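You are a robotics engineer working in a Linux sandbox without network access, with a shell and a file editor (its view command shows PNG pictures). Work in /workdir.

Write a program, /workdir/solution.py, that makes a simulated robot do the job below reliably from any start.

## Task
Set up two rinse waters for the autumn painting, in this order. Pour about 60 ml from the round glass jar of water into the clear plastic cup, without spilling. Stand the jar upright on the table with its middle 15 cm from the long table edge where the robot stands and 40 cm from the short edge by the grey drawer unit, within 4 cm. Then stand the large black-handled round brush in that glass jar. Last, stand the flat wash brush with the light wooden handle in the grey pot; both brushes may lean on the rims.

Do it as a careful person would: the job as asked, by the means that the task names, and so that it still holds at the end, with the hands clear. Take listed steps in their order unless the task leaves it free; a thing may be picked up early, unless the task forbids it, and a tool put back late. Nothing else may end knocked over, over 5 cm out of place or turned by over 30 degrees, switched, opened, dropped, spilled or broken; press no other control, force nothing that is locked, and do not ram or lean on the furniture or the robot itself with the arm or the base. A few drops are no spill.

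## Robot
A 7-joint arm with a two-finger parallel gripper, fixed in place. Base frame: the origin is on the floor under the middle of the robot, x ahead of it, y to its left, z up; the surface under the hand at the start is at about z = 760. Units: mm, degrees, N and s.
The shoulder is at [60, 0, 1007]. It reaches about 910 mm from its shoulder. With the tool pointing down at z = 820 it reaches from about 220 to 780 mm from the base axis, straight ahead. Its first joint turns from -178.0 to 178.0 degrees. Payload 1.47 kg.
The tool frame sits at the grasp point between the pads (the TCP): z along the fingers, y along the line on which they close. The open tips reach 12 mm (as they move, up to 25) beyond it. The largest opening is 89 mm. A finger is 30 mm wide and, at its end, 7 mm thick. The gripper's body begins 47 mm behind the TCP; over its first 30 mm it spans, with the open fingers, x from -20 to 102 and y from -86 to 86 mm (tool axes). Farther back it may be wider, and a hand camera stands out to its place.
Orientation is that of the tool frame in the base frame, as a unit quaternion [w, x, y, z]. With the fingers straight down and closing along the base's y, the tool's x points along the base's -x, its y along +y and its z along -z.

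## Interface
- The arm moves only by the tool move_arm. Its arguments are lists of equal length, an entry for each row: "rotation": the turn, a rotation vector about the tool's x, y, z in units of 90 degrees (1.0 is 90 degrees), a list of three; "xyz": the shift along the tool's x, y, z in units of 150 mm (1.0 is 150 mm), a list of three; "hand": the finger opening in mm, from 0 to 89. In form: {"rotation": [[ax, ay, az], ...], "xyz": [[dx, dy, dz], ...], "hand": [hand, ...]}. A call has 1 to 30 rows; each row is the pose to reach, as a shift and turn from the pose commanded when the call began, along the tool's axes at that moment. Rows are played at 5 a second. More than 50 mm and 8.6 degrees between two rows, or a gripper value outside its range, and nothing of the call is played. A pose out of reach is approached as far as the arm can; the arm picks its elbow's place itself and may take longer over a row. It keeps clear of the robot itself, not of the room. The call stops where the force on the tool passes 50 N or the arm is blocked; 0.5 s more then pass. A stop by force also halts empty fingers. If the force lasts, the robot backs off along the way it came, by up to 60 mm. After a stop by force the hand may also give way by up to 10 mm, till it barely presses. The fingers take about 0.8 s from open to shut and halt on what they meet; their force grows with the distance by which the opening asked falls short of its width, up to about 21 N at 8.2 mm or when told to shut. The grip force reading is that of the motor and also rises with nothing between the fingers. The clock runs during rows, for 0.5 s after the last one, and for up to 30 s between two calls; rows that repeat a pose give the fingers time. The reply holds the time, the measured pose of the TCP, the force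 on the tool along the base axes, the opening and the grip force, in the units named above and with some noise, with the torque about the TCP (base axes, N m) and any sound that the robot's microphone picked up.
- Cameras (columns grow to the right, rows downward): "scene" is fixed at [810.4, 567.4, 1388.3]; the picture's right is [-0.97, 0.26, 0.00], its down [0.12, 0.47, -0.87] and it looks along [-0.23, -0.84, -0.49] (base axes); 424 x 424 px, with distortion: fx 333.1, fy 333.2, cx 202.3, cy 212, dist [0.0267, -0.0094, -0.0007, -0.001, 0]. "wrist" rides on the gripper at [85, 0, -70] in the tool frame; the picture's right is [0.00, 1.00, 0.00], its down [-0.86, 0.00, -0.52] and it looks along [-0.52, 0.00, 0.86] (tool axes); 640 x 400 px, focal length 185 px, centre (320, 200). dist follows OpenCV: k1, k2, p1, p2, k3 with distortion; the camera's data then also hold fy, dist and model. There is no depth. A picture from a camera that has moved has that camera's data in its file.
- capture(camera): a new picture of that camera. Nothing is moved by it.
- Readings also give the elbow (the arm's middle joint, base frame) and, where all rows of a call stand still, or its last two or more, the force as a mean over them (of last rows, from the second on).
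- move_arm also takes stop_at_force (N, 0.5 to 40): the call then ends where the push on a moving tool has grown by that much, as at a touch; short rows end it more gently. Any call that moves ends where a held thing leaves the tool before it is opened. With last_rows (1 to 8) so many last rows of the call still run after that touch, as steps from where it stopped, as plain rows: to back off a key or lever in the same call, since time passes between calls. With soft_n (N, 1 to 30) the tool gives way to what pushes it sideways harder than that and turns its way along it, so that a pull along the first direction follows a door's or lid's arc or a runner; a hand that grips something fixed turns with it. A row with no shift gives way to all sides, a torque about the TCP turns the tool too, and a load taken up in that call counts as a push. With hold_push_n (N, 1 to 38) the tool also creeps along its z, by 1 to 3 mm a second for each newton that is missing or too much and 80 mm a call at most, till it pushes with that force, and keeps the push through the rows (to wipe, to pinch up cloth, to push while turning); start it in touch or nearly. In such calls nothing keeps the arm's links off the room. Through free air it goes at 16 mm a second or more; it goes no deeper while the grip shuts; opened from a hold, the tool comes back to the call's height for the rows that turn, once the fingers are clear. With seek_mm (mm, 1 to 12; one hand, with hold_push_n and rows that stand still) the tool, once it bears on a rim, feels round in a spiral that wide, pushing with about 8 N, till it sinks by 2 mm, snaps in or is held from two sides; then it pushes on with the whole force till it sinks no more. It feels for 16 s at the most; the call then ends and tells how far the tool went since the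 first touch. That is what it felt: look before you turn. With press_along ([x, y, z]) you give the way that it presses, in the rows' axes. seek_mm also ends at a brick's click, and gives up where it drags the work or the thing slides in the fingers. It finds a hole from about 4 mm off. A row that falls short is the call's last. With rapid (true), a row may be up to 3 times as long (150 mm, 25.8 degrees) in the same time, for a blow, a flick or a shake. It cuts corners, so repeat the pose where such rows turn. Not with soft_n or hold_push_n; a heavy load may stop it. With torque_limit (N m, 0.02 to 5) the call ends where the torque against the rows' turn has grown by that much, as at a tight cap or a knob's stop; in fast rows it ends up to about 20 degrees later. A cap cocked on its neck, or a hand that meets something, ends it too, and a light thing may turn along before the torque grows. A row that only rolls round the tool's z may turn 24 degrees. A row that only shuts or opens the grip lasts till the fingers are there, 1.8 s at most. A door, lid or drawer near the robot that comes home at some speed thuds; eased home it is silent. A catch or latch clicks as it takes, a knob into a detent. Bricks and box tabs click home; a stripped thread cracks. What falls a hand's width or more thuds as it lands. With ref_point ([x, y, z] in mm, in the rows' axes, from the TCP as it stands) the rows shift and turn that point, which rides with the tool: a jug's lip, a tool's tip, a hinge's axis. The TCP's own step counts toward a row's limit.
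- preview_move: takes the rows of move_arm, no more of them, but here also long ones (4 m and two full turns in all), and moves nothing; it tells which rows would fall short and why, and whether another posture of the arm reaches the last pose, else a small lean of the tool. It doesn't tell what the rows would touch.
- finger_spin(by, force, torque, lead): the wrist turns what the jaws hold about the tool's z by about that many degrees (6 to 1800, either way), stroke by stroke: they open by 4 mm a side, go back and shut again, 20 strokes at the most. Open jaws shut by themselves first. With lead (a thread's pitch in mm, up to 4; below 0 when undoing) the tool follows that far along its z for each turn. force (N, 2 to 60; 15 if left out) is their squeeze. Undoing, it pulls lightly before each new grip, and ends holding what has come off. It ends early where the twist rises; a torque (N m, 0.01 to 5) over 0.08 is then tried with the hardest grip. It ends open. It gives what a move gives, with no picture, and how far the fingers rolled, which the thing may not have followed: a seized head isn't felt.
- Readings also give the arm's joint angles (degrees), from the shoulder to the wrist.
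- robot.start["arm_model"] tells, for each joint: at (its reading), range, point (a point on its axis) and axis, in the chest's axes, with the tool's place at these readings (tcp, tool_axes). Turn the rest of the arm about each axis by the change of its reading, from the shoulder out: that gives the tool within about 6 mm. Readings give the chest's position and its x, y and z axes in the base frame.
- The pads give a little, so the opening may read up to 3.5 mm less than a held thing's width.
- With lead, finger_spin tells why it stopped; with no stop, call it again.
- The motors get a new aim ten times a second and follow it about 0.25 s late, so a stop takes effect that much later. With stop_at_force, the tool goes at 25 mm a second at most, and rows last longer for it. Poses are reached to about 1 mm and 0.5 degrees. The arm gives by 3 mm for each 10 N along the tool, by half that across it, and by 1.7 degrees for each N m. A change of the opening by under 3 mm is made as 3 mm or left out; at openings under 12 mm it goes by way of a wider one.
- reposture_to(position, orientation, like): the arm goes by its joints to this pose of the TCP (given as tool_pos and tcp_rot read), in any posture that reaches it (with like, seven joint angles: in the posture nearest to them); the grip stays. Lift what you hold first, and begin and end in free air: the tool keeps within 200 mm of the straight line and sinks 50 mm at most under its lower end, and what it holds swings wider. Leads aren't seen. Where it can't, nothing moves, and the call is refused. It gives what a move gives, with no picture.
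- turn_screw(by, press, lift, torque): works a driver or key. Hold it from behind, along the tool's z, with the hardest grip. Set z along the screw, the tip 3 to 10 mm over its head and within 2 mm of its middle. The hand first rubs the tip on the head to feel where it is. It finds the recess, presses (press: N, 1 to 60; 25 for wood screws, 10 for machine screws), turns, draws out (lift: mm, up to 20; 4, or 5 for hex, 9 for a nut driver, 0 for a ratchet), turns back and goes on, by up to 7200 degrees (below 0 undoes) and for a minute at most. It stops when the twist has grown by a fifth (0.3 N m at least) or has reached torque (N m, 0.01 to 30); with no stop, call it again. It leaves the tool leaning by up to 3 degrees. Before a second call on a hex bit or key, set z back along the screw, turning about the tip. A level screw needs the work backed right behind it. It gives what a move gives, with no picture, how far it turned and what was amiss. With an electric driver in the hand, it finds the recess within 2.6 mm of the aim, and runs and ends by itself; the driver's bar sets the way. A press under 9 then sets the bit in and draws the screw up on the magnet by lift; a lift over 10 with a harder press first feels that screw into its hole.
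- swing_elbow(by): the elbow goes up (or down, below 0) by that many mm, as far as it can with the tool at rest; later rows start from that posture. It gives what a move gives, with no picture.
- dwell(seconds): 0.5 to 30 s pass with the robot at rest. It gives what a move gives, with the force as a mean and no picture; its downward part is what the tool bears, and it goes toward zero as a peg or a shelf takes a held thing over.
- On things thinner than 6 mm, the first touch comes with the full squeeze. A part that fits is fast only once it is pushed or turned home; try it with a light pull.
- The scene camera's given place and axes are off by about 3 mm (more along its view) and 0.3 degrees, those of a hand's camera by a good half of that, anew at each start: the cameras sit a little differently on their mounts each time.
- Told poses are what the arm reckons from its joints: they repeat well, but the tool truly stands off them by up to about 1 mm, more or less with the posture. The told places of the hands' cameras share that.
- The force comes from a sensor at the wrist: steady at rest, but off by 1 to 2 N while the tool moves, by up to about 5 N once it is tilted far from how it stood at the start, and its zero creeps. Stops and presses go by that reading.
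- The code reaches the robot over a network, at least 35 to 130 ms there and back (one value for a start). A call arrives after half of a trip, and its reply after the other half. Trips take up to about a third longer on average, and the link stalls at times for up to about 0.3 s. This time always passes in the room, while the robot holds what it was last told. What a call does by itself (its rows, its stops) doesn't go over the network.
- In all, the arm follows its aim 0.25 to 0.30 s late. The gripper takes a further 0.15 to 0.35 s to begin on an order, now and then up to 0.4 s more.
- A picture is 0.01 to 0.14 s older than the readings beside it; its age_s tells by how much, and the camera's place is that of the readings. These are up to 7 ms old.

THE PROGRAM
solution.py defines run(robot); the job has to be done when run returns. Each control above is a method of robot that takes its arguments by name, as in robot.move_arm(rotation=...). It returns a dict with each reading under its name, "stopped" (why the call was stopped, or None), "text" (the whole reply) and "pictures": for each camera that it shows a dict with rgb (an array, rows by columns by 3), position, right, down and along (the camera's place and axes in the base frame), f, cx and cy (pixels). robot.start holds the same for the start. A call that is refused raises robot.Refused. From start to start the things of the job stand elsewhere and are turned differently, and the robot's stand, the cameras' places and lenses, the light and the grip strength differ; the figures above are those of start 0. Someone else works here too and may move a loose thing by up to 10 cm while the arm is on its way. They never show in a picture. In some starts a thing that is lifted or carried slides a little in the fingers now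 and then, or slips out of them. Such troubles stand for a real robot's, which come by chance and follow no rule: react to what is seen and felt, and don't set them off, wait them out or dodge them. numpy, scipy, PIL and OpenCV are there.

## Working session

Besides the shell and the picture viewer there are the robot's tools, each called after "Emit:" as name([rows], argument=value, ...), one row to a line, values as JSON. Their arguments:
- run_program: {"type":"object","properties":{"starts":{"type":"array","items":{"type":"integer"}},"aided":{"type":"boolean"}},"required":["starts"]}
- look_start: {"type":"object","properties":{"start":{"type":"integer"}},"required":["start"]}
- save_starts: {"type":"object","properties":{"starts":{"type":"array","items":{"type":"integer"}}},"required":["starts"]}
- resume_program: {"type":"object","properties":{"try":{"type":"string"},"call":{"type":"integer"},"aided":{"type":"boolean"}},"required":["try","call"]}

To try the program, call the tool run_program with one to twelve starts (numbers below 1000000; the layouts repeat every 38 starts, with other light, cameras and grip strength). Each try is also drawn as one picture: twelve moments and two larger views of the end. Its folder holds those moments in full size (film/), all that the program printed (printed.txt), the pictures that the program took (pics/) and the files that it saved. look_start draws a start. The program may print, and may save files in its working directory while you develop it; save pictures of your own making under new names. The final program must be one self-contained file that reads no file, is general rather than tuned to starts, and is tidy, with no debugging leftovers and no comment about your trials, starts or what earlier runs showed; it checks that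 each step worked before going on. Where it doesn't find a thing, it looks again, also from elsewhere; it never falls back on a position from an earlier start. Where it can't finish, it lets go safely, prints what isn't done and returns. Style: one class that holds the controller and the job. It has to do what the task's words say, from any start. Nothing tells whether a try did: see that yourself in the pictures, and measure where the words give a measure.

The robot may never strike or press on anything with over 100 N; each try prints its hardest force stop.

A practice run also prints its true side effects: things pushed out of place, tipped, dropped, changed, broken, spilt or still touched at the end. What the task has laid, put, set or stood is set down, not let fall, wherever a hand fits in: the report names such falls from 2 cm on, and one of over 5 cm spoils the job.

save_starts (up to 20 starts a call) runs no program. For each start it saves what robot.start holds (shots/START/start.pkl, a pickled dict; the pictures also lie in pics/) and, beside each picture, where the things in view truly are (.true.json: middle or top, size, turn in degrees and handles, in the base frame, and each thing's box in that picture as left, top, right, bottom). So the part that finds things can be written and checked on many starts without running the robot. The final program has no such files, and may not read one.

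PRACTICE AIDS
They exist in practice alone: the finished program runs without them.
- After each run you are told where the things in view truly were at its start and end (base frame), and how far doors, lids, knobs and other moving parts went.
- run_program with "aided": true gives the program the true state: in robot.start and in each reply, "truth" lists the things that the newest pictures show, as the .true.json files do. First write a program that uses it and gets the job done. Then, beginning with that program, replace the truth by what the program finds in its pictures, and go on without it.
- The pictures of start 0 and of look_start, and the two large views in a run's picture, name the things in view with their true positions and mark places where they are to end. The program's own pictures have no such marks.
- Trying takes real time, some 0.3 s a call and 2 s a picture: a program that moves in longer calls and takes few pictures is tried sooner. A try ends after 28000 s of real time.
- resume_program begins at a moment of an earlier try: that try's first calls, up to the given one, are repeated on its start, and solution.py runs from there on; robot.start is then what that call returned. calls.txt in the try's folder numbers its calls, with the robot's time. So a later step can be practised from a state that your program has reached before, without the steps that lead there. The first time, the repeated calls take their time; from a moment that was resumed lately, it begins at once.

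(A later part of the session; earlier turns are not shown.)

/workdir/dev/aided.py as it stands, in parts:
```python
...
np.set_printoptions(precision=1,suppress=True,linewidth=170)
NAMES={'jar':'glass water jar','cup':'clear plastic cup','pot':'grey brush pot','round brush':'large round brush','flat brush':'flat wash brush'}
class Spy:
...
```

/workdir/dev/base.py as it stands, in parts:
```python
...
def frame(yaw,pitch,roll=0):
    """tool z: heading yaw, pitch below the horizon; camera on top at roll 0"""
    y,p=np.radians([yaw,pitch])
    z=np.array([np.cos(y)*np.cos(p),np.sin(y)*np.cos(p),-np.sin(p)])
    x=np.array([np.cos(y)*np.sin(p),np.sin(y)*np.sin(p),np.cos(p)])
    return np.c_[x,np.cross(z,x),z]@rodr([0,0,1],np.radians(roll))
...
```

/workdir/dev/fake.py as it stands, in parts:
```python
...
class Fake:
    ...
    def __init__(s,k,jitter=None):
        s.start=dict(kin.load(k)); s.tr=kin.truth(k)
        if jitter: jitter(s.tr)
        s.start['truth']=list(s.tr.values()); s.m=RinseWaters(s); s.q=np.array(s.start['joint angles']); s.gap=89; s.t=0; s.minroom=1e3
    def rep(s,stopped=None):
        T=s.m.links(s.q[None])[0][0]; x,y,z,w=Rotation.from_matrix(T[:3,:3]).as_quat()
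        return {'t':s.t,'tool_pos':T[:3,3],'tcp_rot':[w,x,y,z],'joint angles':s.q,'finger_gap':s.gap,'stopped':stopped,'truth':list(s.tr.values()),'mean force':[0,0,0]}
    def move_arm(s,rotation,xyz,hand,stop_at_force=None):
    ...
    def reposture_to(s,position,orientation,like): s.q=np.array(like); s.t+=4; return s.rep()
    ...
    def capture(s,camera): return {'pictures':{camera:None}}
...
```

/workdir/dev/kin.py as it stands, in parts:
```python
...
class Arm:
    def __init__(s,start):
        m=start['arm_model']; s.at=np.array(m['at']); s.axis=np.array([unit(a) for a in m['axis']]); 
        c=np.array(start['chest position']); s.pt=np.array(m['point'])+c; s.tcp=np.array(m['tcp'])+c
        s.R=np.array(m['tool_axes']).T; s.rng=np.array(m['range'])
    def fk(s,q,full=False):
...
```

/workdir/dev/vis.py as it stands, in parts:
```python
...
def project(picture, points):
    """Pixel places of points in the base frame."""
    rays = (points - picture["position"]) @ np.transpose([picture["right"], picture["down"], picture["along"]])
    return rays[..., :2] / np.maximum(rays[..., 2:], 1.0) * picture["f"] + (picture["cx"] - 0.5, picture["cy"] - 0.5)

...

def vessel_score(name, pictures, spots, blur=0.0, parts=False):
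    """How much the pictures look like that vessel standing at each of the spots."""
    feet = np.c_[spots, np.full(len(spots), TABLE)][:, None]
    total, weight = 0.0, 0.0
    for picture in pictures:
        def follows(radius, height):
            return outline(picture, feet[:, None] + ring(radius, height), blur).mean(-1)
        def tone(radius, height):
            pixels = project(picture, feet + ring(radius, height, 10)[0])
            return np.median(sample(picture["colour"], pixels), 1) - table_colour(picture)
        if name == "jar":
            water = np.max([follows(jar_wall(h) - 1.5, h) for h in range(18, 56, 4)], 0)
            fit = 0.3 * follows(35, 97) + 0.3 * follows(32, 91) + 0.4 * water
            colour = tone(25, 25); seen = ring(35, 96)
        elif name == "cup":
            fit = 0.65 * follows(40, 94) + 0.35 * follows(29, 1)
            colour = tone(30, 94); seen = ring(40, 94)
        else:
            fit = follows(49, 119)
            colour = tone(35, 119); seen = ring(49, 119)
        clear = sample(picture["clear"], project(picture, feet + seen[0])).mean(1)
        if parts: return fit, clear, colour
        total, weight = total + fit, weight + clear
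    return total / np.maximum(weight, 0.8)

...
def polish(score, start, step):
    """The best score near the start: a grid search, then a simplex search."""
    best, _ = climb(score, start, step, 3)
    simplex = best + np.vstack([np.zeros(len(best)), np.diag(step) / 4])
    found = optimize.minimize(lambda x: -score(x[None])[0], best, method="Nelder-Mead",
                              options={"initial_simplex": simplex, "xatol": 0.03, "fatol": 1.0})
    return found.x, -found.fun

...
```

```bash
cd /workdir/dev; cp main.py main_old.py; cat > main.py <<'E'
"""Sets up two rinse waters: pours from the jar into the cup, parks the jar, stands two brushes.

Everything is found with the hand camera, by fitting known outlines to its pictures. Moves are
tried on a model of the arm and the room before they are made. Units: mm, degrees, ml.
"""
import cv2
import numpy as np
from scipy import optimize
from scipy.spatial.transform import Rotation

TABLE = 760.0                 # height of the table top
PARK = (150.0, 398.0)         # the jar's place, from the long and the short table edge
DOSE = 60.0                   # to be poured
FIRST_DOSE = 47.0             # the first pour aims low; the rest is topped up by sight
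OPEN, NARROW, SHUT = 89.0, 20.0, 0.0
UP = np.array([0.0, 0.0, 1.0])
AIR = TABLE + 300.0           # from this height on the hand is clear of what stands on the table
CARRY = TABLE + 235.0         # the height of the jar's rim on its way
SIDES = range(-150, 151, 15)  # headings from which the jar may be brought
UNFIT = 1000.0                # the cost of a route that can't be taken

# Vessels: height, outer radius at the rim, and the jar's outer radius over its height.
JAR_H, JAR_R = 96.0, 35.0
CUP_H, CUP_R = 96.0, 40.0
POT_H, POT_R = 120.0, 50.0
JAR_WALL = ([0, 4, 10, 20, 33, 55, 70, 83, 96], [29, 34, 38.5, 42, 43.5, 42.2, 40.3, 38, 35])
BULK = {"jar": (41, TABLE + JAR_H), "cup": (CUP_R, TABLE + CUP_H), "pot": (POT_R, TABLE + POT_H)}
LIP_AHEAD = -6.0              # the lip's place past the cup's middle: the stream carries forward
POUR_LAG = 3.7                # a brief pour needs this much more tilt than a standing one

# Brushes: where handle, ferrule and bristles end (from the butt), the grip's distance from
# the end that goes into the vessel, and the handle's half width along it.
BRUSHES = {
    "round brush": {"vessel": "jar", "bristles down": True, "parts": (158, 202, 235), "grip": 172.0},
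    "flat brush": {"vessel": "pot", "bristles down": False, "parts": (142, 184, 210), "grip": 160.0}}
HANDLE = ([0, 0.78, 1], [2.4, 5.6, 4.4])
# How a brush leans in a vessel: the floor's height, the foot's distance from the middle, the lean.
SEATS = {"jar": (9.0, 22.0, 27.5), "pot": (13.0, 34.0, 33.0)}

# Table places are given from the corner by the drawer unit: across the table, along it.
SEARCH = {"jar": [(660, 560), (680, 740), (640, 380), (330, 560), (170, 400)],
          "cup": [(150, 650), (200, 800), (200, 480), (450, 560)],
          "pot": [(170, 200), (220, 350), (400, 200)],
          "round brush": [(300, 700), (220, 520), (480, 660), (220, 850), (220, 250)],
          "flat brush": [(330, 170), (200, 300), (460, 260), (200, 100), (220, 560)]}
# Keep-out boxes of the room: (from, to) across the table, along it and in height.
ROOM = np.array([
    (0, 950, 0, 1900, 0, 760), (343, 660, 595, 805, 0, 784),              # table, palette
    (465, 720, 165, 290, 0, 803), (620, 700, 40, 125, 0, 825),            # sponge and tape, timer
    (485, 575, 15, 135, 0, 985), (780, 950, 20, 300, 0, 1045),            # spray bottle, paper roll
    (335, 950, -900, -33, 0, 906), (935, 1100, -900, 1900, 0, 2500),      # drawer unit, wall
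    (315, 665, 850, 1110, 0, 808), (690, 950, 1100, 1900, 0, 900),        # easel foot, things behind it
    (325, 390, 846, 1265, 0, 850), (390, 450, 846, 1265, 0, 892),         # sloping drawing board
    (450, 510, 846, 1265, 0, 931), (510, 570, 846, 1265, 865, 968),
    (570, 622, 846, 1265, 915, 996), (500, 740, 925, 1050, 0, 1060)], float)
DISHES = ((500, 355, 45, 803), (620, 355, 45, 803))              # table place, radius, top
COLUMNS = ((60, 0, 68, 1070), (-121, 159, 35, 2000))             # the robot's foot and pole, base frame

# The hand in the tool frame: balls that cover it (x, y, z, radius), its camera, and the
# outline of a fully open finger as that camera sees it.
HAND = np.array([
    (0, 0, -250, 46), (0, 0, -205, 42), (0, 0, -165, 42), (0, -42, -168, 14),
    (0, 20, -125, 38), (0, -20, -125, 38), (0, 24, -92, 33), (0, -24, -92, 33),
    (0, 30, -62, 25), (0, -30, -62, 25), (-42, 0, -110, 22), (-42, 0, -90, 22),
    (90, 0, -80, 20), (58, 0, -105, 10)], float)
CAMERA = np.array([85.0, 0.0, -70.0])
FINGER = np.array([(14.2, 53.5, -23.7), (14.2, 52, 11.8), (14.2, 45, 11.5), (-14, 44.4, 11.2), (-15.7, 45, -24.5)])


class Setback(Exception):
    """A step did not work out."""


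# -------------------------------------------------------------------- poses

def pose(place=(0, 0, 0), yaw=0.0, tilt=0.0, roll=0.0):
    """A 4 x 4 pose whose z axis is tilted from the vertical toward the heading yaw."""
    out = np.eye(4)
    out[:3, :3] = Rotation.from_euler("ZYZ", [yaw, tilt, roll], degrees=True).as_matrix()
    out[:3, 3] = place
    return out


def pointing(place, yaw, pitch):
    """The tool pointing pitch degrees below the heading yaw, with its camera on top."""
    return pose(place, yaw, 90 + pitch, 180)


def shifted(start, by):
    out = np.array(start)
    out[..., :3, 3] += by
    return out


def backed(tool, by):
    return shifted(tool, -by * tool[:3, 2])


def placed(frame, points):
    return np.asarray(points) @ frame[:3, :3].T + frame[:3, 3]


def between(a, b, parts):
    """Poses on the straight way from a to b (single or stacked), at the given fractions."""
    parts = np.asarray(parts, float)
    turn = Rotation.from_matrix((np.swapaxes(a[..., :3, :3], -1, -2) @ b[..., :3, :3]).reshape(-1, 3, 3))
    steps = turn.as_rotvec().reshape(a.shape[:-2] + (1, 3)) * parts[:, None]
    out = np.repeat(a[..., None, :, :], len(parts), -3)
    out[..., :3, :3] = out[..., :3, :3] @ Rotation.from_rotvec(steps.reshape(-1, 3)).as_matrix().reshape(
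        steps.shape + (3,))
    out[..., :3, 3] += (b - a)[..., None, :3, 3] * parts[:, None]
    return out


def apart(a, b):
    """Distance and angle between two poses."""
    angle = Rotation.from_matrix(a[:3, :3].T @ b[:3, :3]).magnitude()
    return np.linalg.norm(a[:3, 3] - b[:3, 3]), np.degrees(angle)


def heading(vector):
    return np.degrees(np.arctan2(vector[1], vector[0]))


def level(yaw):
    yaw = np.radians(yaw)
    return np.stack([np.cos(yaw), np.sin(yaw), 0 * yaw], -1)


def at(xy, z):
    xy = np.asarray(xy, float)
    return np.stack(np.broadcast_arrays(xy[..., 0], xy[..., 1], z), -1)


def wrapped(angle):
    return (angle + 180.0) % 360.0 - 180.0


# -------------------------------------------------------------------- vessels and water

def jar_bore(height):
    return np.interp(height, *JAR_WALL) - np.interp(height, (30, JAR_H), (2.2, 3.3))


def cup_bore(height):
    return 26.0 + 0.11 * height


def volume(bore, floor, height):
    return np.pi * np.mean(bore(np.linspace(floor, height, 60)) ** 2) * (height - floor) / 1000


def tilt_that_keeps(amount):
    """The jar's tilt at which that much water stays in it."""
    h, tilts = np.arange(4.5, JAR_H), np.arange(89.0, 10, -1)
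    edge = jar_bore(JAR_H) - (JAR_H - h) / np.tan(np.radians(tilts))[:, None]
    x = np.clip(edge / jar_bore(h), -1, 1)
    kept = np.sum(jar_bore(h) ** 2 * (np.arccos(x) - x * np.sqrt(1 - x * x)), 1) / 1000
    return np.interp(amount, kept, tilts)


def lip_height(tilt, ahead, clear=13.0):
    """How far over the cup's rim the jar's lip must be for the jar's wall to clear that rim."""
    h = np.linspace(0, JAR_H, 49)
    out, down = np.interp(h, *JAR_WALL) - JAR_R, JAR_H - h
    sin, cos = np.sin(np.radians(tilt)), np.cos(np.radians(tilt))
    inside = out * cos - down * sin + ahead + CUP_R + 2
    room = np.sqrt(np.maximum(clear ** 2 - np.minimum(inside, 0) ** 2, 0))
    return np.max((out * sin + down * cos + room)[inside > -clear])


# -------------------------------------------------------------------- pictures
# A curve is an array (..., 2, points, 3): its points, and points a little further along it.

def ring(radius, height, count=40):
    angle = np.linspace(0, 360, count, endpoint=False) + [[0], [0.5]]
    return np.asarray(radius)[..., None, None, None] * level(angle) + np.asarray(height)[..., None, None, None] * UP


def polyline(corners, count=10):
    corners = np.asarray(corners, float)
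    parts = (np.arange(count) + 1.0) / (count + 1) + [[0], [0.001]]
    return (corners[:-1, None] + parts[:, None, :, None] * np.diff(corners, axis=0)[:, None]).reshape(2, -1, 3)


def project(picture, points):
    rays = (points - picture["position"]) @ np.transpose([picture["right"], picture["down"], picture["along"]])
    centre = picture["cx"] - 0.5, picture["cy"] - 0.5
    return rays[..., :2] / np.maximum(rays[..., 2:], 0.01) * picture["f"] + centre


def sample(image, pixels):
    """The image's values at the pixel places; zero outside it."""
    flat = np.clip(pixels.reshape(-1, 2), -10, 5000).astype(np.float32)
    rows = np.resize(flat, (len(flat) // 1024 + 1, 1024, 2))
    values = cv2.remap(image, rows, None, cv2.INTER_LINEAR).reshape(-1, *image.shape[2:])
    return values[:len(flat)].reshape(pixels.shape[:-1] + image.shape[2:])


def beside(picture, curve, aside=0.0):
    """Pixel places that many mm to the right of a curve, and its normals there."""
    pixels = project(picture, curve)
    normal = (pixels[..., 1, :, ::-1] - pixels[..., 0, :, ::-1]) * (-1, 1)
    normal /= np.linalg.norm(normal, axis=-1, keepdims=True) + 1e-9
    depth = np.maximum((curve[..., 0, :, :] - picture["position"]) @ picture["along"], 1.0)
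    return pixels[..., 0, :, :] + normal * (aside * picture["f"] / depth)[..., None], normal


def outline(picture, curve, aside=0.0, edges="edges"):
    """How well the picture's edges follow a curve, 1 at best."""
    pixels, normal = beside(picture, curve, aside)
    seen, (x, y) = sample(picture[edges], pixels), np.moveaxis(normal, -1, 0)
    return np.mean(seen[..., 0] * (x * x - y * y) + 2 * seen[..., 1] * x * y, -1)


def contrast(picture, curve, channel, reach=0.8, aside=0.0):
    """How much brighter it is right of a curve than left of it, reach pixels away; 1 at best."""
    pixels, normal = beside(picture, curve, aside)
    sides = np.array([pixels + reach * normal, pixels - reach * normal])
    right, left = sample(picture["colour"], sides)[..., channel]
    return np.mean(np.tanh((right - left) / 0.35) * (sample(picture["clear"], sides).min(0) > 0.99), -1)


def develop(picture, covers):
    """Adds log colours, edge directions and the part that the covers (convex bodies) leave clear."""
    clear = np.ones(picture["rgb"].shape[:2], np.float32)
    for cover in covers:
        cv2.fillConvexPoly(clear, cv2.convexHull(project(picture, cover).round().astype(np.int32)), 0)
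    colour = cv2.GaussianBlur(np.log(picture["rgb"].astype(np.float32) + 15), (0, 0), 0.7)
    dy, dx = np.gradient(colour, axis=(0, 1))
    power = np.sum(dx * dx + dy * dy, 2)
    scale = 0.6 * power + 1.2 * cv2.GaussianBlur(power, (0, 0), 2.0) + 12 * np.percentile(power, 30) + 1e-5
    edges = np.dstack([np.sum(dx * dx - dy * dy, 2), np.sum(2 * dx * dy, 2)]) / scale[..., None]
    edges = cv2.GaussianBlur(edges.astype(np.float32), (0, 0), 0.6)
    return {**picture, "clear": clear, "colour": colour, "all edges": edges, "edges": edges * clear[..., None]}


def grid(*axes):
    return np.stack(np.meshgrid(*axes, indexing="ij"), -1).reshape(-1, len(axes))


def best_fit(score, candidates, step):
    """The best of the candidates, refined by a simplex search of that size; also its score."""
    candidates = np.asarray(candidates, float)
    values = np.concatenate([score(candidates[k:k + 2000]) for k in range(0, len(candidates), 2000)])
    start = candidates[np.argmax(values)]
    found = optimize.minimize(lambda x: -score(x[None])[0], start, method="Nelder-Mead", options={
        "initial_simplex": start + np.vstack([0 * start, np.diag(step)]), "xatol": 0.03, "fatol": 1.0})
    return found.x, -found.fun


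def vessel_tint(picture, name, spots):
    """How far the colours at the spots are from those of that vessel; 0 where they agree."""
    radius, height, (darkest, lightest), blue = {"jar": (24, 22, (-0.55, -0.05), 0.045),
                                                 "cup": (20, 8, (-0.75, 0.0), 0.015),
                                                 "pot": (34, POT_H, (-3.0, -0.8), 0.02)}[name]
    pixels = project(picture, at(spots, TABLE)[:, None] + ring(radius, height, 11)[0])
    tones = sample(picture["colour"], pixels) - picture["white"]
    light = tones.mean(-1)
    hue = np.hypot(tones[..., 2] - tones[..., 0] - blue, 2 * (tones[..., 1] - light))
    wrong = 2 * np.maximum(hue - 0.06, 0) + np.abs(light - np.clip(light, darkest, lightest))
    return np.median(wrong * (sample(picture["clear"], pixels) > 0.99), 1)


def vessel_score(picture, name, spots):
    """How much the picture looks like that vessel standing at each of the spots."""
    feet = at(spots, TABLE)[:, None, None]
    if name == "jar":
        rim, levels = feet + ring(33.7, JAR_H - 1.4), np.arange(16.0, 62, 4)
        water = outline(picture, feet[:, None] + ring(jar_bore(levels), levels, 20)).max(1)
        fit = 0.4 * outline(picture, rim, 1.95) + 0.25 * outline(picture, rim, -1.95) + 0.35 * water
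    elif name == "cup":
        rim = feet + ring(CUP_R, CUP_H - 1)
        fit = 0.7 * outline(picture, rim) + 0.3 * outline(picture, feet + ring(28.5, 1))
    else:
        rim = feet + ring(POT_R - 1, POT_H - 1)
        fit = outline(picture, rim)
    shown = sample(picture["clear"], project(picture, rim[:, 0])).mean(1)
    return fit / np.maximum(shown, 0.7) - vessel_tint(picture, name, spots)


def brush_colour(picture, name):
    """An image that is 1 where the colour is that brush's, -1 where it is not, 0 where hidden."""
    red, green, blue = np.moveaxis(picture["colour"] - picture["white"], -1, 0)
    if name == "round brush":
        like = np.minimum((-green - 0.7) / 0.2, (0.3 - np.abs(red - blue)) / 0.08)
    else:
        like = np.minimum((green - blue - 0.14) / 0.06, (red - green - 0.08) / 0.06)
    return (np.tanh(like) * picture["clear"]).astype(np.float32)


def brush_score(picture, like, name, butts, ways):
    """How much the picture looks like that brush running from each butt along each way."""
    handle, ferrule, _ = BRUSHES[name]["parts"]
    shaft = np.linspace(4, handle - 3, 13)
    total = weight = 0.0
    for along, aside, share in ((shaft, 0, 0.42), (shaft[::2], 10, -0.14), (shaft[::2], -10, -0.14),
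                                (np.linspace(handle + 3, ferrule - 3, 5), 0, -0.15),
                                (np.array([-3, -7, -12]), 0, -0.07), (ferrule + np.array([4, 10, 16]), 0, 0.08)):
        curve = butts[:, None, None] + (along + [[0], [1]])[..., None] * ways[:, None, None]
        pixels = beside(picture, curve, aside)[0]
        total += share * sample(like, pixels).mean(-1)
        weight += abs(share) * sample(picture["clear"], pixels).mean(-1)
    return total / (0.5 * np.maximum(weight, 0.55) + 0.5 * np.maximum(weight, 0.75))


class RinseWaters:
    """The arm's controller and the job."""

    def __init__(self, robot):
        self.robot = robot
        self.hand = OPEN
        self.note(robot.start)
        model = robot.start["arm_model"]
        chest = np.array(robot.start["chest position"])
        self.joint_zero = np.array(model["at"])
        self.joint_axis = np.array(model["axis"]) / np.linalg.norm(model["axis"], axis=1)[:, None]
        self.joint_point = np.array(model["point"]) + chest
        self.joint_range = np.array(model["range"])
        self.joint_range[3], self.joint_range[5] = (-15, 165), (-92, 140)    # short of folding onto itself
        self.tool_zero = pose(np.array(model["tcp"]) + chest)
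        self.tool_zero[:3, :3] = Rotation.from_matrix(np.transpose(model["tool_axes"])).as_matrix()
        self.random = np.random.default_rng(0)
        self.camera_error = np.zeros(3)
        self.corner = None            # pose of the table corner: x across the table, y along it
        self.place = {}               # where the vessels were last seen to stand
        self.lying = {}               # where the brushes were last seen to lie
        self.load = None              # the name of what is in the hand
        self.held = None              # its pose in the tool frame
        self.gripped = None           # that pose, and the one seen, when the jar was gripped
        self.way_back = None          # the route on which the held brush was picked up
        self.in_jar = self.in_cup = 0.0
        self.tries = 0                # failed tries at the present step

    # ---------------------------------------------------------------- motion

    def note(self, reply):
        w, x, y, z = reply["tcp_rot"]
        self.tool = pose(reply["tool_pos"])
        self.tool[:3, :3] = Rotation.from_quat([x, y, z, w]).as_matrix()
        self.joints = np.array(reply["joint angles"])
        self.gap = reply["finger_gap"]
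        self.stopped = reply.get("stopped")

    def play(self, rows, **options):
        """Plays tool poses as rows; returns why the arm stopped, or None."""
        for first in range(0, len(rows), 30):
            local = np.linalg.inv(self.tool) @ np.array(rows[first:first + 30])
            self.note(self.robot.move_arm(
                rotation=(Rotation.from_matrix(local[:, :3, :3]).as_rotvec() / (np.pi / 2)).tolist(),
                xyz=(local[:, :3, 3] / 150).tolist(), hand=[float(self.hand)] * len(local), **options))
            self.check_load()
            if self.stopped:
                break
        return self.stopped

    def check_load(self):
        if self.load and (self.gap < (60 if self.load == "jar" else 2.5) or "left the tool" in str(self.stopped)):
            name, self.load = self.load, None
            self.lying[name] = self.place[name] = (self.tool @ self.held)[:2, 3]
            if name != "jar":
                del self.place[name]
            raise Setback(f"the {name} left the fingers")

    def move(self, *stations, step=42.0, turn=7.5, smooth=False):
        """Goes through the stations in straight lines; smooth legs start and end gently."""
        rows, last = [], self.tool
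        for number, station in enumerate(stations, 1):
            length, angle = apart(last, station)
            if length < 0.01 and angle < 0.01 and number < len(stations):
                continue
            count = int(np.ceil(max(length / step, angle / turn, 0.5) * (1.6 if smooth else 1)))
            parts = np.arange(1, count + 1) / count
            rows += list(between(last, station, (1 - np.cos(np.pi * parts)) / 2 if smooth else parts))
            last = station
            if smooth or number == len(stations):
                self.follow(rows)
                rows = []

    def follow(self, rows):
        if self.play(rows):
            raise Setback(f"the arm stopped: {self.stopped}")
        length, angle = apart(self.tool, rows[-1])
        if length > 12 or angle > 4:
            raise Setback("the arm fell short of its aim")

    def feel(self, target, force):
        """Creeps toward the target; tells whether something was touched on the way."""
        count = int(apart(self.tool, target)[0] / 3) + 1
        return bool(self.play(between(self.tool, target, np.arange(1, count + 1) / count), stop_at_force=force))

    def grip(self, opening):
        self.hand = opening
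        self.play([self.tool])

    def release(self, opening):
        self.load = None
        self.grip(opening)

    def take_posture(self, target, joints):
        x, y, z, w = Rotation.from_matrix(target[:3, :3]).as_quat()
        self.note(self.robot.reposture_to(position=target[:3, 3].tolist(), orientation=[w, x, y, z],
                                          like=joints.tolist()))
        self.check_load()
        if self.stopped:
            raise Setback(f"the arm stopped: {self.stopped}")

    def rise(self, back=0.0):
        """Takes the hand up into free air, first drawing it back by that much."""
        if self.tool[2, 3] < AIR - 10:
            inward = -level(heading(self.tool[:3, 3] - self.joint_point[1]))
            firsts = [shifted(backed(self.tool, by), 20 * UP) for by in (back, back / 2)]
            routes = [[first, shifted(first, max(AIR - first[2, 3], 0) * UP + by * inward)]
                      for first in firsts for by in (0, 60, 150, -80)]
            cost = self.judge(routes, self.joints, self.gap, skip=["jar"] if back else [])[0]
            route = routes[np.argmin(cost + 50 * (np.arange(8) > 3))]
            if back:
                self.move(route[0], step=20)
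            self.move(*route)

    # ---------------------------------------------------------------- planning

    def links(self, joints):
        """Tool poses, joint axes and joint points for a stack of joint angles."""
        angle = np.radians(joints - self.joint_zero)
        turn, shift = np.tile(np.eye(3), (len(joints), 1, 1)), np.zeros((len(joints), 3))
        axes, points = [], []
        for i, (axis, point) in enumerate(zip(self.joint_axis, self.joint_point)):
            axes.append(turn @ axis)
            points.append(turn @ point + shift)
            cross = np.cross(np.eye(3), axis)
            turn = turn @ (np.eye(3) + np.sin(angle[:, i, None, None]) * cross
                           + (1 - np.cos(angle[:, i, None, None])) * (cross @ cross))
            shift = points[-1] - turn @ point
        tool = np.tile(np.eye(4), (len(joints), 1, 1))
        tool[:, :3, :3], tool[:, :3, 3] = turn, shift
        return tool @ self.tool_zero, np.stack(axes, 1), np.stack(points, 1)

    def solve(self, joints, targets, rounds, damping=4.0):
        """Least joint motion toward the targets, as the arm does it; also gives what is missing."""
        for left in range(rounds, -1, -1):
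            tool, axes, points = self.links(joints)
            twist = Rotation.from_matrix(targets[:, :3, :3] @ tool[:, :3, :3].transpose(0, 2, 1)).as_rotvec()
            error = np.hstack([(targets - tool)[:, :3, 3], 200 * twist])
            if not left:
                return joints, np.linalg.norm(error, axis=1)
            effect = np.concatenate([np.cross(axes, tool[:, None, :3, 3] - points), 200 * axes], 2)
            normal = effect.transpose(0, 2, 1) @ effect + damping ** 2 * np.eye(6)
            step = np.degrees(effect @ np.linalg.solve(normal, error[..., None]))[..., 0]
            joints = joints + step * (25 / np.maximum(np.abs(step).max(1, keepdims=True), 25))

    def clearance(self, joints, opening, load=(), skip=()):
        """Least distance of the arm, the hand and its load from the room and the robot's foot."""
        tool, axes, points = self.links(joints)
        shoulder, elbow, wrist = points[:, 1], points[:, 3], points[:, 4]
        fingers = [ball for side in (-1, 1) for ball in (
            (0, side * (0.34 * opening + 42), -38 - 0.33 * opening, 15),
            (0, side * (opening / 2 + 7), -20 - opening / 8, 11),
            (8, side * (opening / 2 + 6), 1 - opening / 8, 7), (-8, side * (opening / 2 + 6), 1 - opening / 8, 7))]
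        balls = np.array([*HAND, *fingers, *load])
        arm = [(0.35 * shoulder + 0.65 * elbow, 72), (elbow + 35 * axes[:, 3], 60), (elbow - 25 * axes[:, 3], 60),
               (wrist - 290 * axes[:, 4] + 15 * axes[:, 3], 58), (wrist - 235 * axes[:, 4], 48),
               (wrist - 190 * axes[:, 4], 46), (wrist - 150 * axes[:, 4], 44),
               (wrist - 100 * axes[:, 4] - 40 * axes[:, 5], 38), (wrist - 50 * axes[:, 4] - 58 * axes[:, 5], 36),
               (wrist - 52 * axes[:, 5], 42), (wrist + 5 * axes[:, 5], 44),
               ((wrist + tool[:, :3, 3] - 205 * tool[:, :3, 2]) / 2, 42)]
        centres = np.concatenate([np.stack([centre for centre, _ in arm], 1),
                                  balls[:, :3] @ tool[:, :3, :3].transpose(0, 2, 1) + tool[:, None, :3, 3]], 1)
        radii = np.r_[[radius for _, radius in arm], balls[:, 3]]
        x, y, z = np.moveaxis(centres, -1, 0)
        free = np.full(x.shape, 1e3)
        posts = [(*xy, *BULK[name]) for name, xy in self.place.items() if name not in skip]
        if self.corner is not None:
            posts += [(*self.on_table(u, v), radius, top) for u, v, radius, top in DISHES]
            u, v, _ = np.moveaxis((centres - self.corner[:3, 3]) @ self.corner[:3, :3], -1, 0)
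            for u0, u1, v0, v1, z0, z1 in ROOM:
                free = np.minimum(free, np.sqrt((u - np.clip(u, u0, u1)) ** 2 + (v - np.clip(v, v0, v1)) ** 2
                                                + (z - np.clip(z, z0, z1)) ** 2))
        for i, (px, py, radius, top) in enumerate([*COLUMNS, *posts]):
            away = np.hypot(np.maximum(np.hypot(x - px, y - py) - radius, 0), np.maximum(z - top, 0))
            first = 3 if i == 0 else 0
            free[:, first:] = np.minimum(free, away)[:, first:]
        for part in (0.0, 0.35):
            upper_arm = (shoulder + part * (elbow - shoulder))[:, None]
            free[:, 8:] = np.minimum(free, np.linalg.norm(centres - upper_arm, axis=2) - 90)[:, 8:]
        return (free - radii).min(1)

    def judge(self, routes, joints, opening, load=(), skip=()):
        """Follows each route from its joint angles: the costs (over UNFIT: unfit) and the last angles."""
        routes = np.array(routes)
        joints = np.broadcast_to(joints, (len(routes), 7))
        routes = np.concatenate([self.links(joints)[0][:, None], routes], 1)
        room, slack = np.full((2, len(routes)), 1e3)
        least_room = np.minimum(self.clearance(joints, opening, load, skip) - 2, 0)
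        fault, travel = np.zeros((2, len(routes)))
        for leg in range(routes.shape[1] - 1):
            a, b = routes[:, leg], routes[:, leg + 1]
            size = np.linalg.norm((b - a)[:, :3] * [250, 250, 250, 1], axis=(1, 2)).max()
            count = int(np.clip(size / 55, 2, 14))
            for targets in np.moveaxis(between(a, b, np.arange(1, count + 1) / count), 1, 0):
                before = joints
                joints, missing = self.solve(joints, targets, 4)
                jump = np.abs(joints - before).max(1)
                travel += jump
                fault = np.maximum(fault, np.maximum(missing - 1.0, (jump - 40) / 5))
                slack = np.minimum(slack, np.minimum(joints - self.joint_range[:, 0],
                                                     self.joint_range[:, 1] - joints).min(1))
                room = np.minimum(room, self.clearance(joints, opening, load, skip))
        elbow = self.links(joints)[2][:, 3, 2] - self.joint_point[1, 2]
        cost = (300 / (np.maximum(room, 0) + 4) + 30 * np.exp(-np.maximum(slack, 0) / 10) + travel / 60
                + (300 - elbow) / 80 + np.sum((joints[:, ::2] / 110) ** 2, 1) + fault - np.minimum(room, 0)
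                + UNFIT * ((fault > 0) | (room < least_room) | (slack < 3)))
        return cost, joints

    def postures(self, targets, count):
        """Various postures that reach the targets: the targets' indices and the joint angles."""
        index = np.repeat(np.arange(len(targets)), count)
        wrist = targets[index, :3, 3] - 250 * targets[index, :3, 2] - self.joint_point[1]
        joints = self.random.uniform([-45, -10, -60, 60, -160, -50, -150], [45, 50, 60, 120, 160, 100, 150],
                                     (len(index), 7))
        joints[:, 0] += heading(wrist.T)
        joints, _ = self.solve(joints, targets[index], 25, 40.0)
        joints, missing = self.solve(joints, targets[index], 10)
        joints = wrapped(joints)
        good = (missing < 1) & np.all((joints > self.joint_range[:, 0]) & (joints < self.joint_range[:, 1]), 1)
        return index[good], joints[good]

    def prepare(self, routes, extra, opening, sequel=lambda *_: 0.0, skip=(), load=()):
        """Picks a route and a posture that also suit the sequel, and goes to the route's first pose."""
        routes, count = np.array(routes), len(routes)
        entry, first = self.judge(routes[:, :1], self.joints, self.gap, load)
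        index, others = self.postures(routes[:, 0], 8)
        if len(index):
            swing = [self.clearance(self.joints + part * (others - self.joints), self.gap, load)
                     for part in np.linspace(0, 1, 13)]
            entry = np.r_[entry, 6 + np.abs(others - self.joints).max(1) / 40
                          + 40 * np.exp(-np.maximum(np.min(swing, 0) - 20, -90) / 25)]
        index, first = np.r_[np.arange(count), index], np.r_[first, others]
        cost, last = self.judge(routes[index], first, opening, skip=skip)
        cost += (extra + self.random.uniform(0, 8 * self.tries, count))[index] + entry
        found = []
        for k in np.argsort(cost)[:12]:
            if cost[k] > UNFIT or (len(found) >= 3 and min(found)[0] < cost[k] + 30):
                break
            found.append((cost[k] + sequel(index[k], last[k]), k))
        for total, k in sorted(found):
            if total < UNFIT:
                try:
                    if k < count:
                        self.move(routes[k, 0])
                    else:
                        self.take_posture(routes[index[k], 0], first[k])
                    return index[k]
                except self.robot.Refused:
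                    continue
        raise Setback("no clear way was found")

    # ---------------------------------------------------------------- looking

    def on_table(self, u, v):
        return placed(self.corner, at(np.stack([u, v], -1), 0))[..., :2]

    def covers(self):
        """Convex bodies round the palm, the fingers and a held jar, in the base frame."""
        half, tip = self.gap / 2, 25 - 11 * (self.gap / OPEN) ** 2
        bodies = [grid((-30, 26), (-45, 45), (-47, -75))]
        for side in (-1, 1):
            bodies.append([(x, side * (half + y), tip - z) for x in (-16, 16)
                           for y, z in ((-1, -1), (8, -1), (16, 20), (-1, 50), (16, 50))])
            bodies.append([(x, side * y, z) for x in (-12, 12) for y, z in (
                (half, tip - 40), (half + 22, tip - 42), (half / 1.5 + 58, -55), (40, -75))])
        if self.load == "jar":
            bodies.append(placed(self.held, ring([37, 43], [0, -55])[:, 0].reshape(-1, 3)))
        return [placed(self.tool, body) for body in bodies]

    def look(self):
        """A picture of the hand camera, with the colour of the bare table as its white."""
        picture = dict(self.robot.capture(camera="wrist")["pictures"]["wrist"])
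        picture["position"] = np.array(picture["position"]) + self.tool[:3, :3] @ self.camera_error
        picture = {**develop(picture, self.covers()), "tool": self.tool}
        if self.corner is not None:
            spots = self.on_table(*grid(np.arange(10, 930, 12), np.arange(10, 1200, 12)).T)
            pixels = project(picture, at(spots, TABLE))
            tones = sample(picture["colour"], pixels)[sample(picture["clear"], pixels) > 0.99]
            tones = tones if len(tones) > 50 else picture["colour"].reshape(-1, 3)
            rank = np.argsort(tones.min(1))
            picture["white"] = np.median(tones[rank[len(rank) * 6 // 10:len(rank) * 9 // 10]], 0)
        return picture

    def view(self, xy, distance, steep=80.0, yaw=0.0):
        """Brings the hand camera to look at a spot on the table, from near the given direction."""
        options = [(yaw + turn, steep - flatter, distance + farther, abs(turn) / 6 + flatter / 2 + farther / 6)
                   for turn in (0, -25, 25, -60, 60, -100, 100) for flatter in (0, 15) for farther in (0, 70)]
        routes = []
        for turn, slope, away, _ in options:
            target = pointing((0, 0, 0), turn, slope - 13)
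            eye = at(xy, TABLE + 40) - away * pointing((0, 0, 0), turn, slope)[:3, 2]
            routes.append([shifted(target, eye - target[:3, :3] @ CAMERA)])
        self.rise()
        if self.hand != OPEN:
            self.grip(OPEN)
        self.prepare(routes, np.array(options)[:, 3], OPEN)
        return self.look()

    def fit_camera(self, pictures):
        """Measures where the camera truly sits on the hand, from the open fingers in its pictures."""
        curve = np.concatenate([polyline(FINGER), polyline(FINGER * (1, -1, 1))], 1)

        def score(errors):
            return np.mean([outline(picture, placed(picture["tool"], curve - errors[:, None, None]), 0, "all edges")
                            for picture in pictures], 0)

        error, fit = best_fit(score, grid(*[np.arange(-8, 8.1, 1)] * 3), (0.7, 0.7, 0.7))
        if fit > 0.3:
            self.camera_error = self.camera_error + error

    def fit_corner(self, picture):
        """Finds the long table edge and the short one that meets it; tells whether both were seen."""
        def edge(lines, start, way, side):
            ways = level(lines[:, 2] + way)[:, None, None]
            curve = at(lines[:, :2], TABLE)[:, None, None] + (start + [[0], [1]])[..., None] * ways
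            shown = sample(picture["clear"], project(picture, curve[:, 0])).mean(1)
            steps = [side * contrast(picture, curve, 2, reach) for reach in (1.2, 4, 12)]
            return (steps[0] + np.minimum(steps[1], steps[2])) / 2 / np.maximum(shown, 0.4)

        (x, _, yaw), long_fit = best_fit(lambda lines: edge(lines * (1, 0, 1), np.arange(-700, 600, 20), 90, 1),
                                         grid(np.arange(60, 450, 4), [0], np.arange(-15, 15.1, 0.5)), (2, 1, 0.3))

        def corners(along):
            return np.c_[(x, 0) + along * level(yaw + 90)[:2], np.full(len(along), yaw)]

        along, short_fit = best_fit(lambda along: edge(corners(along), np.arange(15, 310, 10), 0, -1),
                                    grid(np.arange(-1100, 0, 2)), (1,))
        if min(long_fit, short_fit) > 0.5:
            self.corner = pose(at(corners(along[None])[0, :2], 0), yaw)
        return min(long_fit, short_fit) > 0.5

    def spots(self, picture, around, reach, pixels):
        """Table places round a spot, about that many pixels apart in the picture."""
        step = pixels * np.linalg.norm(at(around, TABLE + 60) - picture["position"]) / picture["f"]
        spots = around + grid(*[np.arange(-reach, reach + step, step)] * 2)
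        u, v = ((spots - self.corner[:2, 3]) @ self.corner[:2, :2]).T
        return spots[(u > 5) & (u < 900) & (v > 5)], step

    def find_vessel(self, picture, name, around, reach):
        """Where the vessel stands within reach of a spot, or None."""
        spots, step = self.spots(picture, around, reach, 1.8)
        if len(spots):
            spots = spots[np.argsort(vessel_tint(picture, name, spots), kind="stable")[:9000]]
            spot, fit = best_fit(lambda spots: vessel_score(picture, name, spots), spots, (step / 2, step / 2))
            if fit > 0.3:
                return spot
        return None

    def find_brush(self, picture, name, around, reach):
        """Tip and butt of the brush lying within reach of a spot, or None."""
        handle, _, length = BRUSHES[name]["parts"]
        like = brush_colour(picture, name)
        spots, step = self.spots(picture, around, reach, 1.5)
        thick = sample(like, project(picture, at(spots, TABLE + 5)))
        rim = sample(like, project(picture, at(spots, TABLE + 5)[:, None] + ring(13, 0, 12)[0])).mean(1)
        spots = spots[np.argsort(rim - 2 * thick)[:1200]]
        shaft = np.linspace(4, handle - 3, 25)

        def lying(places):
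            ways = level(places[:, 2])
            return at(places[:, :2], TABLE + 5) - 0.7 * handle * ways, ways

        def rough(places):
            return brush_score(picture, like, name, *lying(places))

        def fine(places):
            butts, ways = lying(places)
            curve = butts[:, None, None] + (shaft + [[0], [1]])[..., None] * ways[:, None, None]
            width = np.interp(shaft / handle, *HANDLE)
            return rough(places) + contrast(picture, curve, 2, 1, width) - contrast(picture, curve, 2, 1, -width)

        if not len(spots):
            return None
        index, yaw = grid(np.arange(len(spots)), np.arange(0, 360, 3)).T
        place, _ = best_fit(rough, np.c_[spots[index], yaw], (step, step, 1.5))
        along, across, turn = grid(np.arange(-8, 9, 2), np.arange(-3, 3.1, 1), np.arange(-2, 2.1, 0.5)).T
        nearby = along[:, None] * level(place[2]) + across[:, None] * level(place[2] + 90) + turn[:, None] * UP
        place, _ = best_fit(fine, place + nearby, (1, 1, 0.4))
        if rough(place[None])[0] < 0.62:
            return None
        (butt,), (way,) = lying(place[None])
        self.lying[name] = (butt + length / 2 * way)[:2]
        return np.array([butt + length * way, butt])[:, :2]

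    def search(self, name):
        """Looks where the thing was last seen, then at other parts of the table, till it is found."""
        known = (self.lying if name in BRUSHES else self.place).get(name)
        spots = ([] if known is None else [known]) + [self.on_table(*spot) for spot in SEARCH[name]]
        for number, spot in enumerate(spots):
            far = np.linalg.norm(spot) > 680
            picture = self.view(spot, 420 if far else 330 if name in BRUSHES else 380, 62 if far else 80,
                                (0, 50, -50)[(number // 2 + self.tries // 2) % 3])
            found = (self.find_brush if name in BRUSHES else self.find_vessel)(picture, name, spot, 260)
            if found is not None:
                if name not in BRUSHES:
                    self.place[name] = found
                return found
        raise Setback(f"the {name} was not found")

    def confirm(self, picture, name):
        """Refits a vessel's place from close by; gives its shift, which may only be slight."""
        before = self.place[name]
        for reach in (14, 130):
            seen = self.find_vessel(picture, name, before, reach)
            if seen is not None:
                self.place[name] = seen
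                if np.linalg.norm(seen - before) < 15:
                    return at(seen - before, 0)
                break
        raise Setback(f"the {name} is not where it was")

    def survey(self):
        """Finds the table corner, the pot and the cup."""
        self.camera_error = np.zeros(3)
        pictures = [self.look()]
        for place, yaw in (((400, -150), -15), ((420, -380), 0), ((430, 60), -30), ((330, -300), -60)):
            self.prepare([[pointing(at(place, 1150), yaw + turn, 65)] for turn in (0, -10, 10)], 0, OPEN)
            pictures.append(self.look())
            if self.fit_corner(pictures[-1]):
                break
        else:
            raise Setback("the table corner was not found")
        pictures.append(self.view(self.on_table(*SEARCH["pot"][0]), 380))
        self.fit_camera(pictures)
        picture = self.look()
        self.fit_corner(picture)
        for name in ("pot", "cup"):
            seen = self.find_vessel(picture, name, self.on_table(*SEARCH[name][0]), 260) if name == "pot" else None
            self.place[name] = self.search(name) if seen is None else seen

    # ---------------------------------------------------------------- the jar

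    def jar_grasps(self, xy):
        """Ways to take the jar from the side: their costs, their routes, and how far to draw it in.

        A route ends with two grips. The first, high on the taper, centres the jar and draws it in
        if it stands far off. The second, by the belly, holds it near its centre of mass."""
        offset = at(xy, 0) - self.joint_point[1]
        turns = (0, -9, 9, -18, 18, 26, 34, 42) if np.linalg.norm(offset[:2]) > 600 else range(-120, 121, 20)
        costs, routes, pulls = [], [], []
        for pitch, height, nearest in ((28, 58, 4.5), (20, 58, 1.0), (12, 58, -1.0), (20, 64, 0.0), (12, 64, -2.0)):
            for turn in turns:
                yaw = heading(offset) + turn
                for short in np.arange(nearest, 17, 2.0):
                    grasp = pointing(at(xy, TABLE + height) - short * level(yaw), yaw, pitch)
                    wrist = grasp[:3, 3] - 247 * grasp[:3, 2] - self.joint_point[1]
                    along = wrist @ grasp[:3, 2]
                    if np.hypot(along, np.sqrt(wrist @ wrist - along ** 2) - 76) < 647:
                        break
                else:
                    continue
                high = shifted(grasp, (80 - height) * UP)
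                hover = shifted(backed(high, 120), 15 * UP)
                for aside in (0, 60):
                    side = -aside * self.corner[:3, 1]
                    costs.append((short - nearest) + abs(pitch - 20) / 4 + 2 * (height - 58)
                                 + min(abs(turn), 45) / 8 + aside / 30)
                    routes.append([shifted(backed(hover, 80), 110 * UP + 2 * side), shifted(hover, side),
                                   shifted(backed(high, 58), 4 * UP), high, grasp])
                    pulls.append((nearest - short) * level(yaw))
        if not routes:
            raise Setback("the jar is out of reach")
        return np.array(costs), routes, pulls

    @staticmethod
    def upright(tool, xy):
        """The pose in the tool frame of the rim of a jar that stands there."""
        return np.linalg.inv(tool) @ pose(at(xy, TABLE + JAR_H), heading(tool[:3, 2]))

    def see_rim(self, picture, held):
        """The pose of the jar's rim between the fingers as the picture shows it, or None."""
        jar = self.tool @ held
        rim = ring(33.7, -1.4, 72)
        curve, aside = np.concatenate([rim, rim[:, 24:49]], 1), np.repeat([1.95, -1.95], [72, 25])
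        ray = placed(np.linalg.inv(jar), picture["position"])
        ray /= np.linalg.norm(ray)
        axes = np.array([ray, np.cross(ray, [0, 1, 0]), [0, 1, 0]])

        def poses(changes):
            out = np.tile(np.eye(4), (len(changes), 1, 1))
            out[:, :3, :3] = Rotation.from_euler("y", changes[:, 3:], degrees=True).as_matrix()
            out[:, :3, 3] = changes[:, :3] @ axes
            return jar @ out

        def score(changes):
            jars = poses(changes)[:, None]
            curves = curve @ np.swapaxes(jars[..., :3, :3], -1, -2) + jars[..., None, :3, 3]
            return outline(picture, curves, aside, "all edges")

        change, fit = best_fit(score, grid(np.arange(-16, 11, 1.5), np.arange(-14, 14.1, 0.8), (-0.8, 0, 0.8),
                                           np.arange(-12, 13, 4)), (1, 0.4, 0.4, 2))
        return np.linalg.inv(self.tool) @ poses(change[None])[0] if fit > 0.33 else None

    def water_in_jar(self, picture, xy):
        """How much water the jar holds that stands right before the camera."""
        far_side = pose(at(xy, TABLE), heading(self.tool[:3, 2]))

        def score(levels):
            rings = ring(jar_bore(levels[:, 0]), levels[:, 0], 72)[:, :, np.r_[0:20, 53:72]]
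            return contrast(picture, placed(far_side, rings), 0)

        (height,), fit = best_fit(score, grid(np.arange(12, 72, 0.5)), (0.3,))
        if fit < 0.2:
            raise Setback("no water is seen in the jar")
        return volume(jar_bore, 4, height)

    def take_jar(self):
        """Finds the jar, grips it and lifts it a little."""
        xy = self.search("jar")
        costs, routes, pulls = self.jar_grasps(xy)

        def lifted(k, joints):
            held = self.upright(routes[k][-1], xy + pulls[k][:2])
            last = self.judge([[shifted(routes[k][-1], 35 * UP)]], joints, 80, skip=["jar"])[1][0]
            tails = self.park_tails(held, self.on_table(*PARK)) if self.dosed() else self.pour_tails(held)
            return self.plan_carry(last, held, tails)[0]

        best = self.prepare(routes, costs, OPEN, lifted, ["jar"])
        route, pull = np.array(routes[best]), pulls[best]
        for k, step in enumerate((42, 25, 16), 1):
            self.move(route[k], step=step)
            picture = self.look()
            route = shifted(route, self.confirm(picture, "jar"))
        self.in_jar = self.water_in_jar(picture, self.place["jar"])
        self.move(route[3], step=10)
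        self.grip(SHUT)
        centred = 70 < self.gap < 86
        if centred and np.linalg.norm(pull) > 1:
            self.move(shifted(self.tool, pull), step=5)
            self.place["jar"] = self.place["jar"] + pull[:2]
        self.grip(OPEN)
        if not centred:
            raise Setback("the jar is not between the fingers")
        self.move(route[4], step=10)
        self.confirm(self.look(), "jar")
        self.grip(SHUT)
        held = self.upright(self.tool, self.place["jar"])
        seen = self.see_rim(self.look(), held)
        if seen is None or apart(seen, held)[0] > 8 or not 77 < self.gap < 87.5:
            self.grip(OPEN)
            raise Setback("the jar is not held well")
        self.load, self.held, self.gripped = "jar", held, (held, seen)
        self.move(shifted(self.tool, 35 * UP), step=16, smooth=True)

    def track_jar(self, picture):
        """Follows a slide of the jar in the fingers; tells whether the hold is still sound."""
        held, first_seen = self.gripped
        seen = self.see_rim(picture, self.held)
        if seen is None:
            return False
        shift, turn = apart(seen, first_seen)
        if shift > 2.0 or turn > 4.5:
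            self.held = seen @ np.linalg.inv(first_seen) @ held
        return shift < 15 and turn < 11 and self.gap > 75

    def jar_balls(self, held):
        return [(*placed(held, (0, 0, -depth)), radius) for depth, radius in ((18, 42), (52, 45))]

    def plan_carry(self, joints, held, tails, sequel=None):
        """The cost of the best tail, its index, and a way to its first pose that keeps the jar upright."""
        tails, load = np.array(tails), self.jar_balls(held)
        tool = self.links(joints[None])[0][0]
        up = max(CARRY - (tool @ held)[2, 3], 0) * UP
        inward = -level(heading(tool[:3, 3] - self.joint_point[1]))
        lifts = [shifted(tool, up + back * inward - aside * self.corner[:3, 1])
                 for aside, back in ((0, 0), (110, 50), (0, -60))]
        leads, best = [[lift, lift] for lift in lifts], (np.inf, None, None)
        for patience in (35, 50, 70, 100, 200):
            lead_cost, there = self.judge(leads, joints, 84, load, ["jar"])
            lead, tail = np.divmod(np.arange(len(leads) * len(tails)), len(tails))
            cost, there = self.judge(tails[tail, :1], there[lead], 84, load, ["jar", "cup"])
            cost += lead_cost[lead] + self.judge(tails[tail, 1:], there, OPEN, skip=["jar"])[0]
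            tried = set()
            for k in np.argsort(cost):
                if cost[k] > min(best[0], UNFIT) or len(tried) == 4:
                    break
                if tail[k] // 2 not in tried:
                    tried.add(tail[k] // 2)
                    total = (cost[k] + min(sequel(there[k]), UNFIT / 2)) / 2 if sequel else cost[k]
                    if total < best[0]:
                        best = total, tail[k], [*leads[lead[k]], tails[tail[k], 0]]
            if best[0] < patience:
                break
            spots = self.random.uniform([100, 250, -130], [520, 750, 130], (9, 3))
            leads = [[lifts[k % 3], pose(at(self.on_table(u, v), CARRY + 30), heading(self.on_table(u, v)) + turn)
                      @ np.linalg.inv(held)] for k, (u, v, turn) in enumerate(spots)]
        return best

    def carry(self, tails, sequel=None):
        """Carries the jar upright to the start of the tail that suits the arm best; gives its heading."""
        _, index, way = self.plan_carry(self.joints, self.held, tails, sequel)
        if way is None:
            raise Setback("no clear way was found for the jar")
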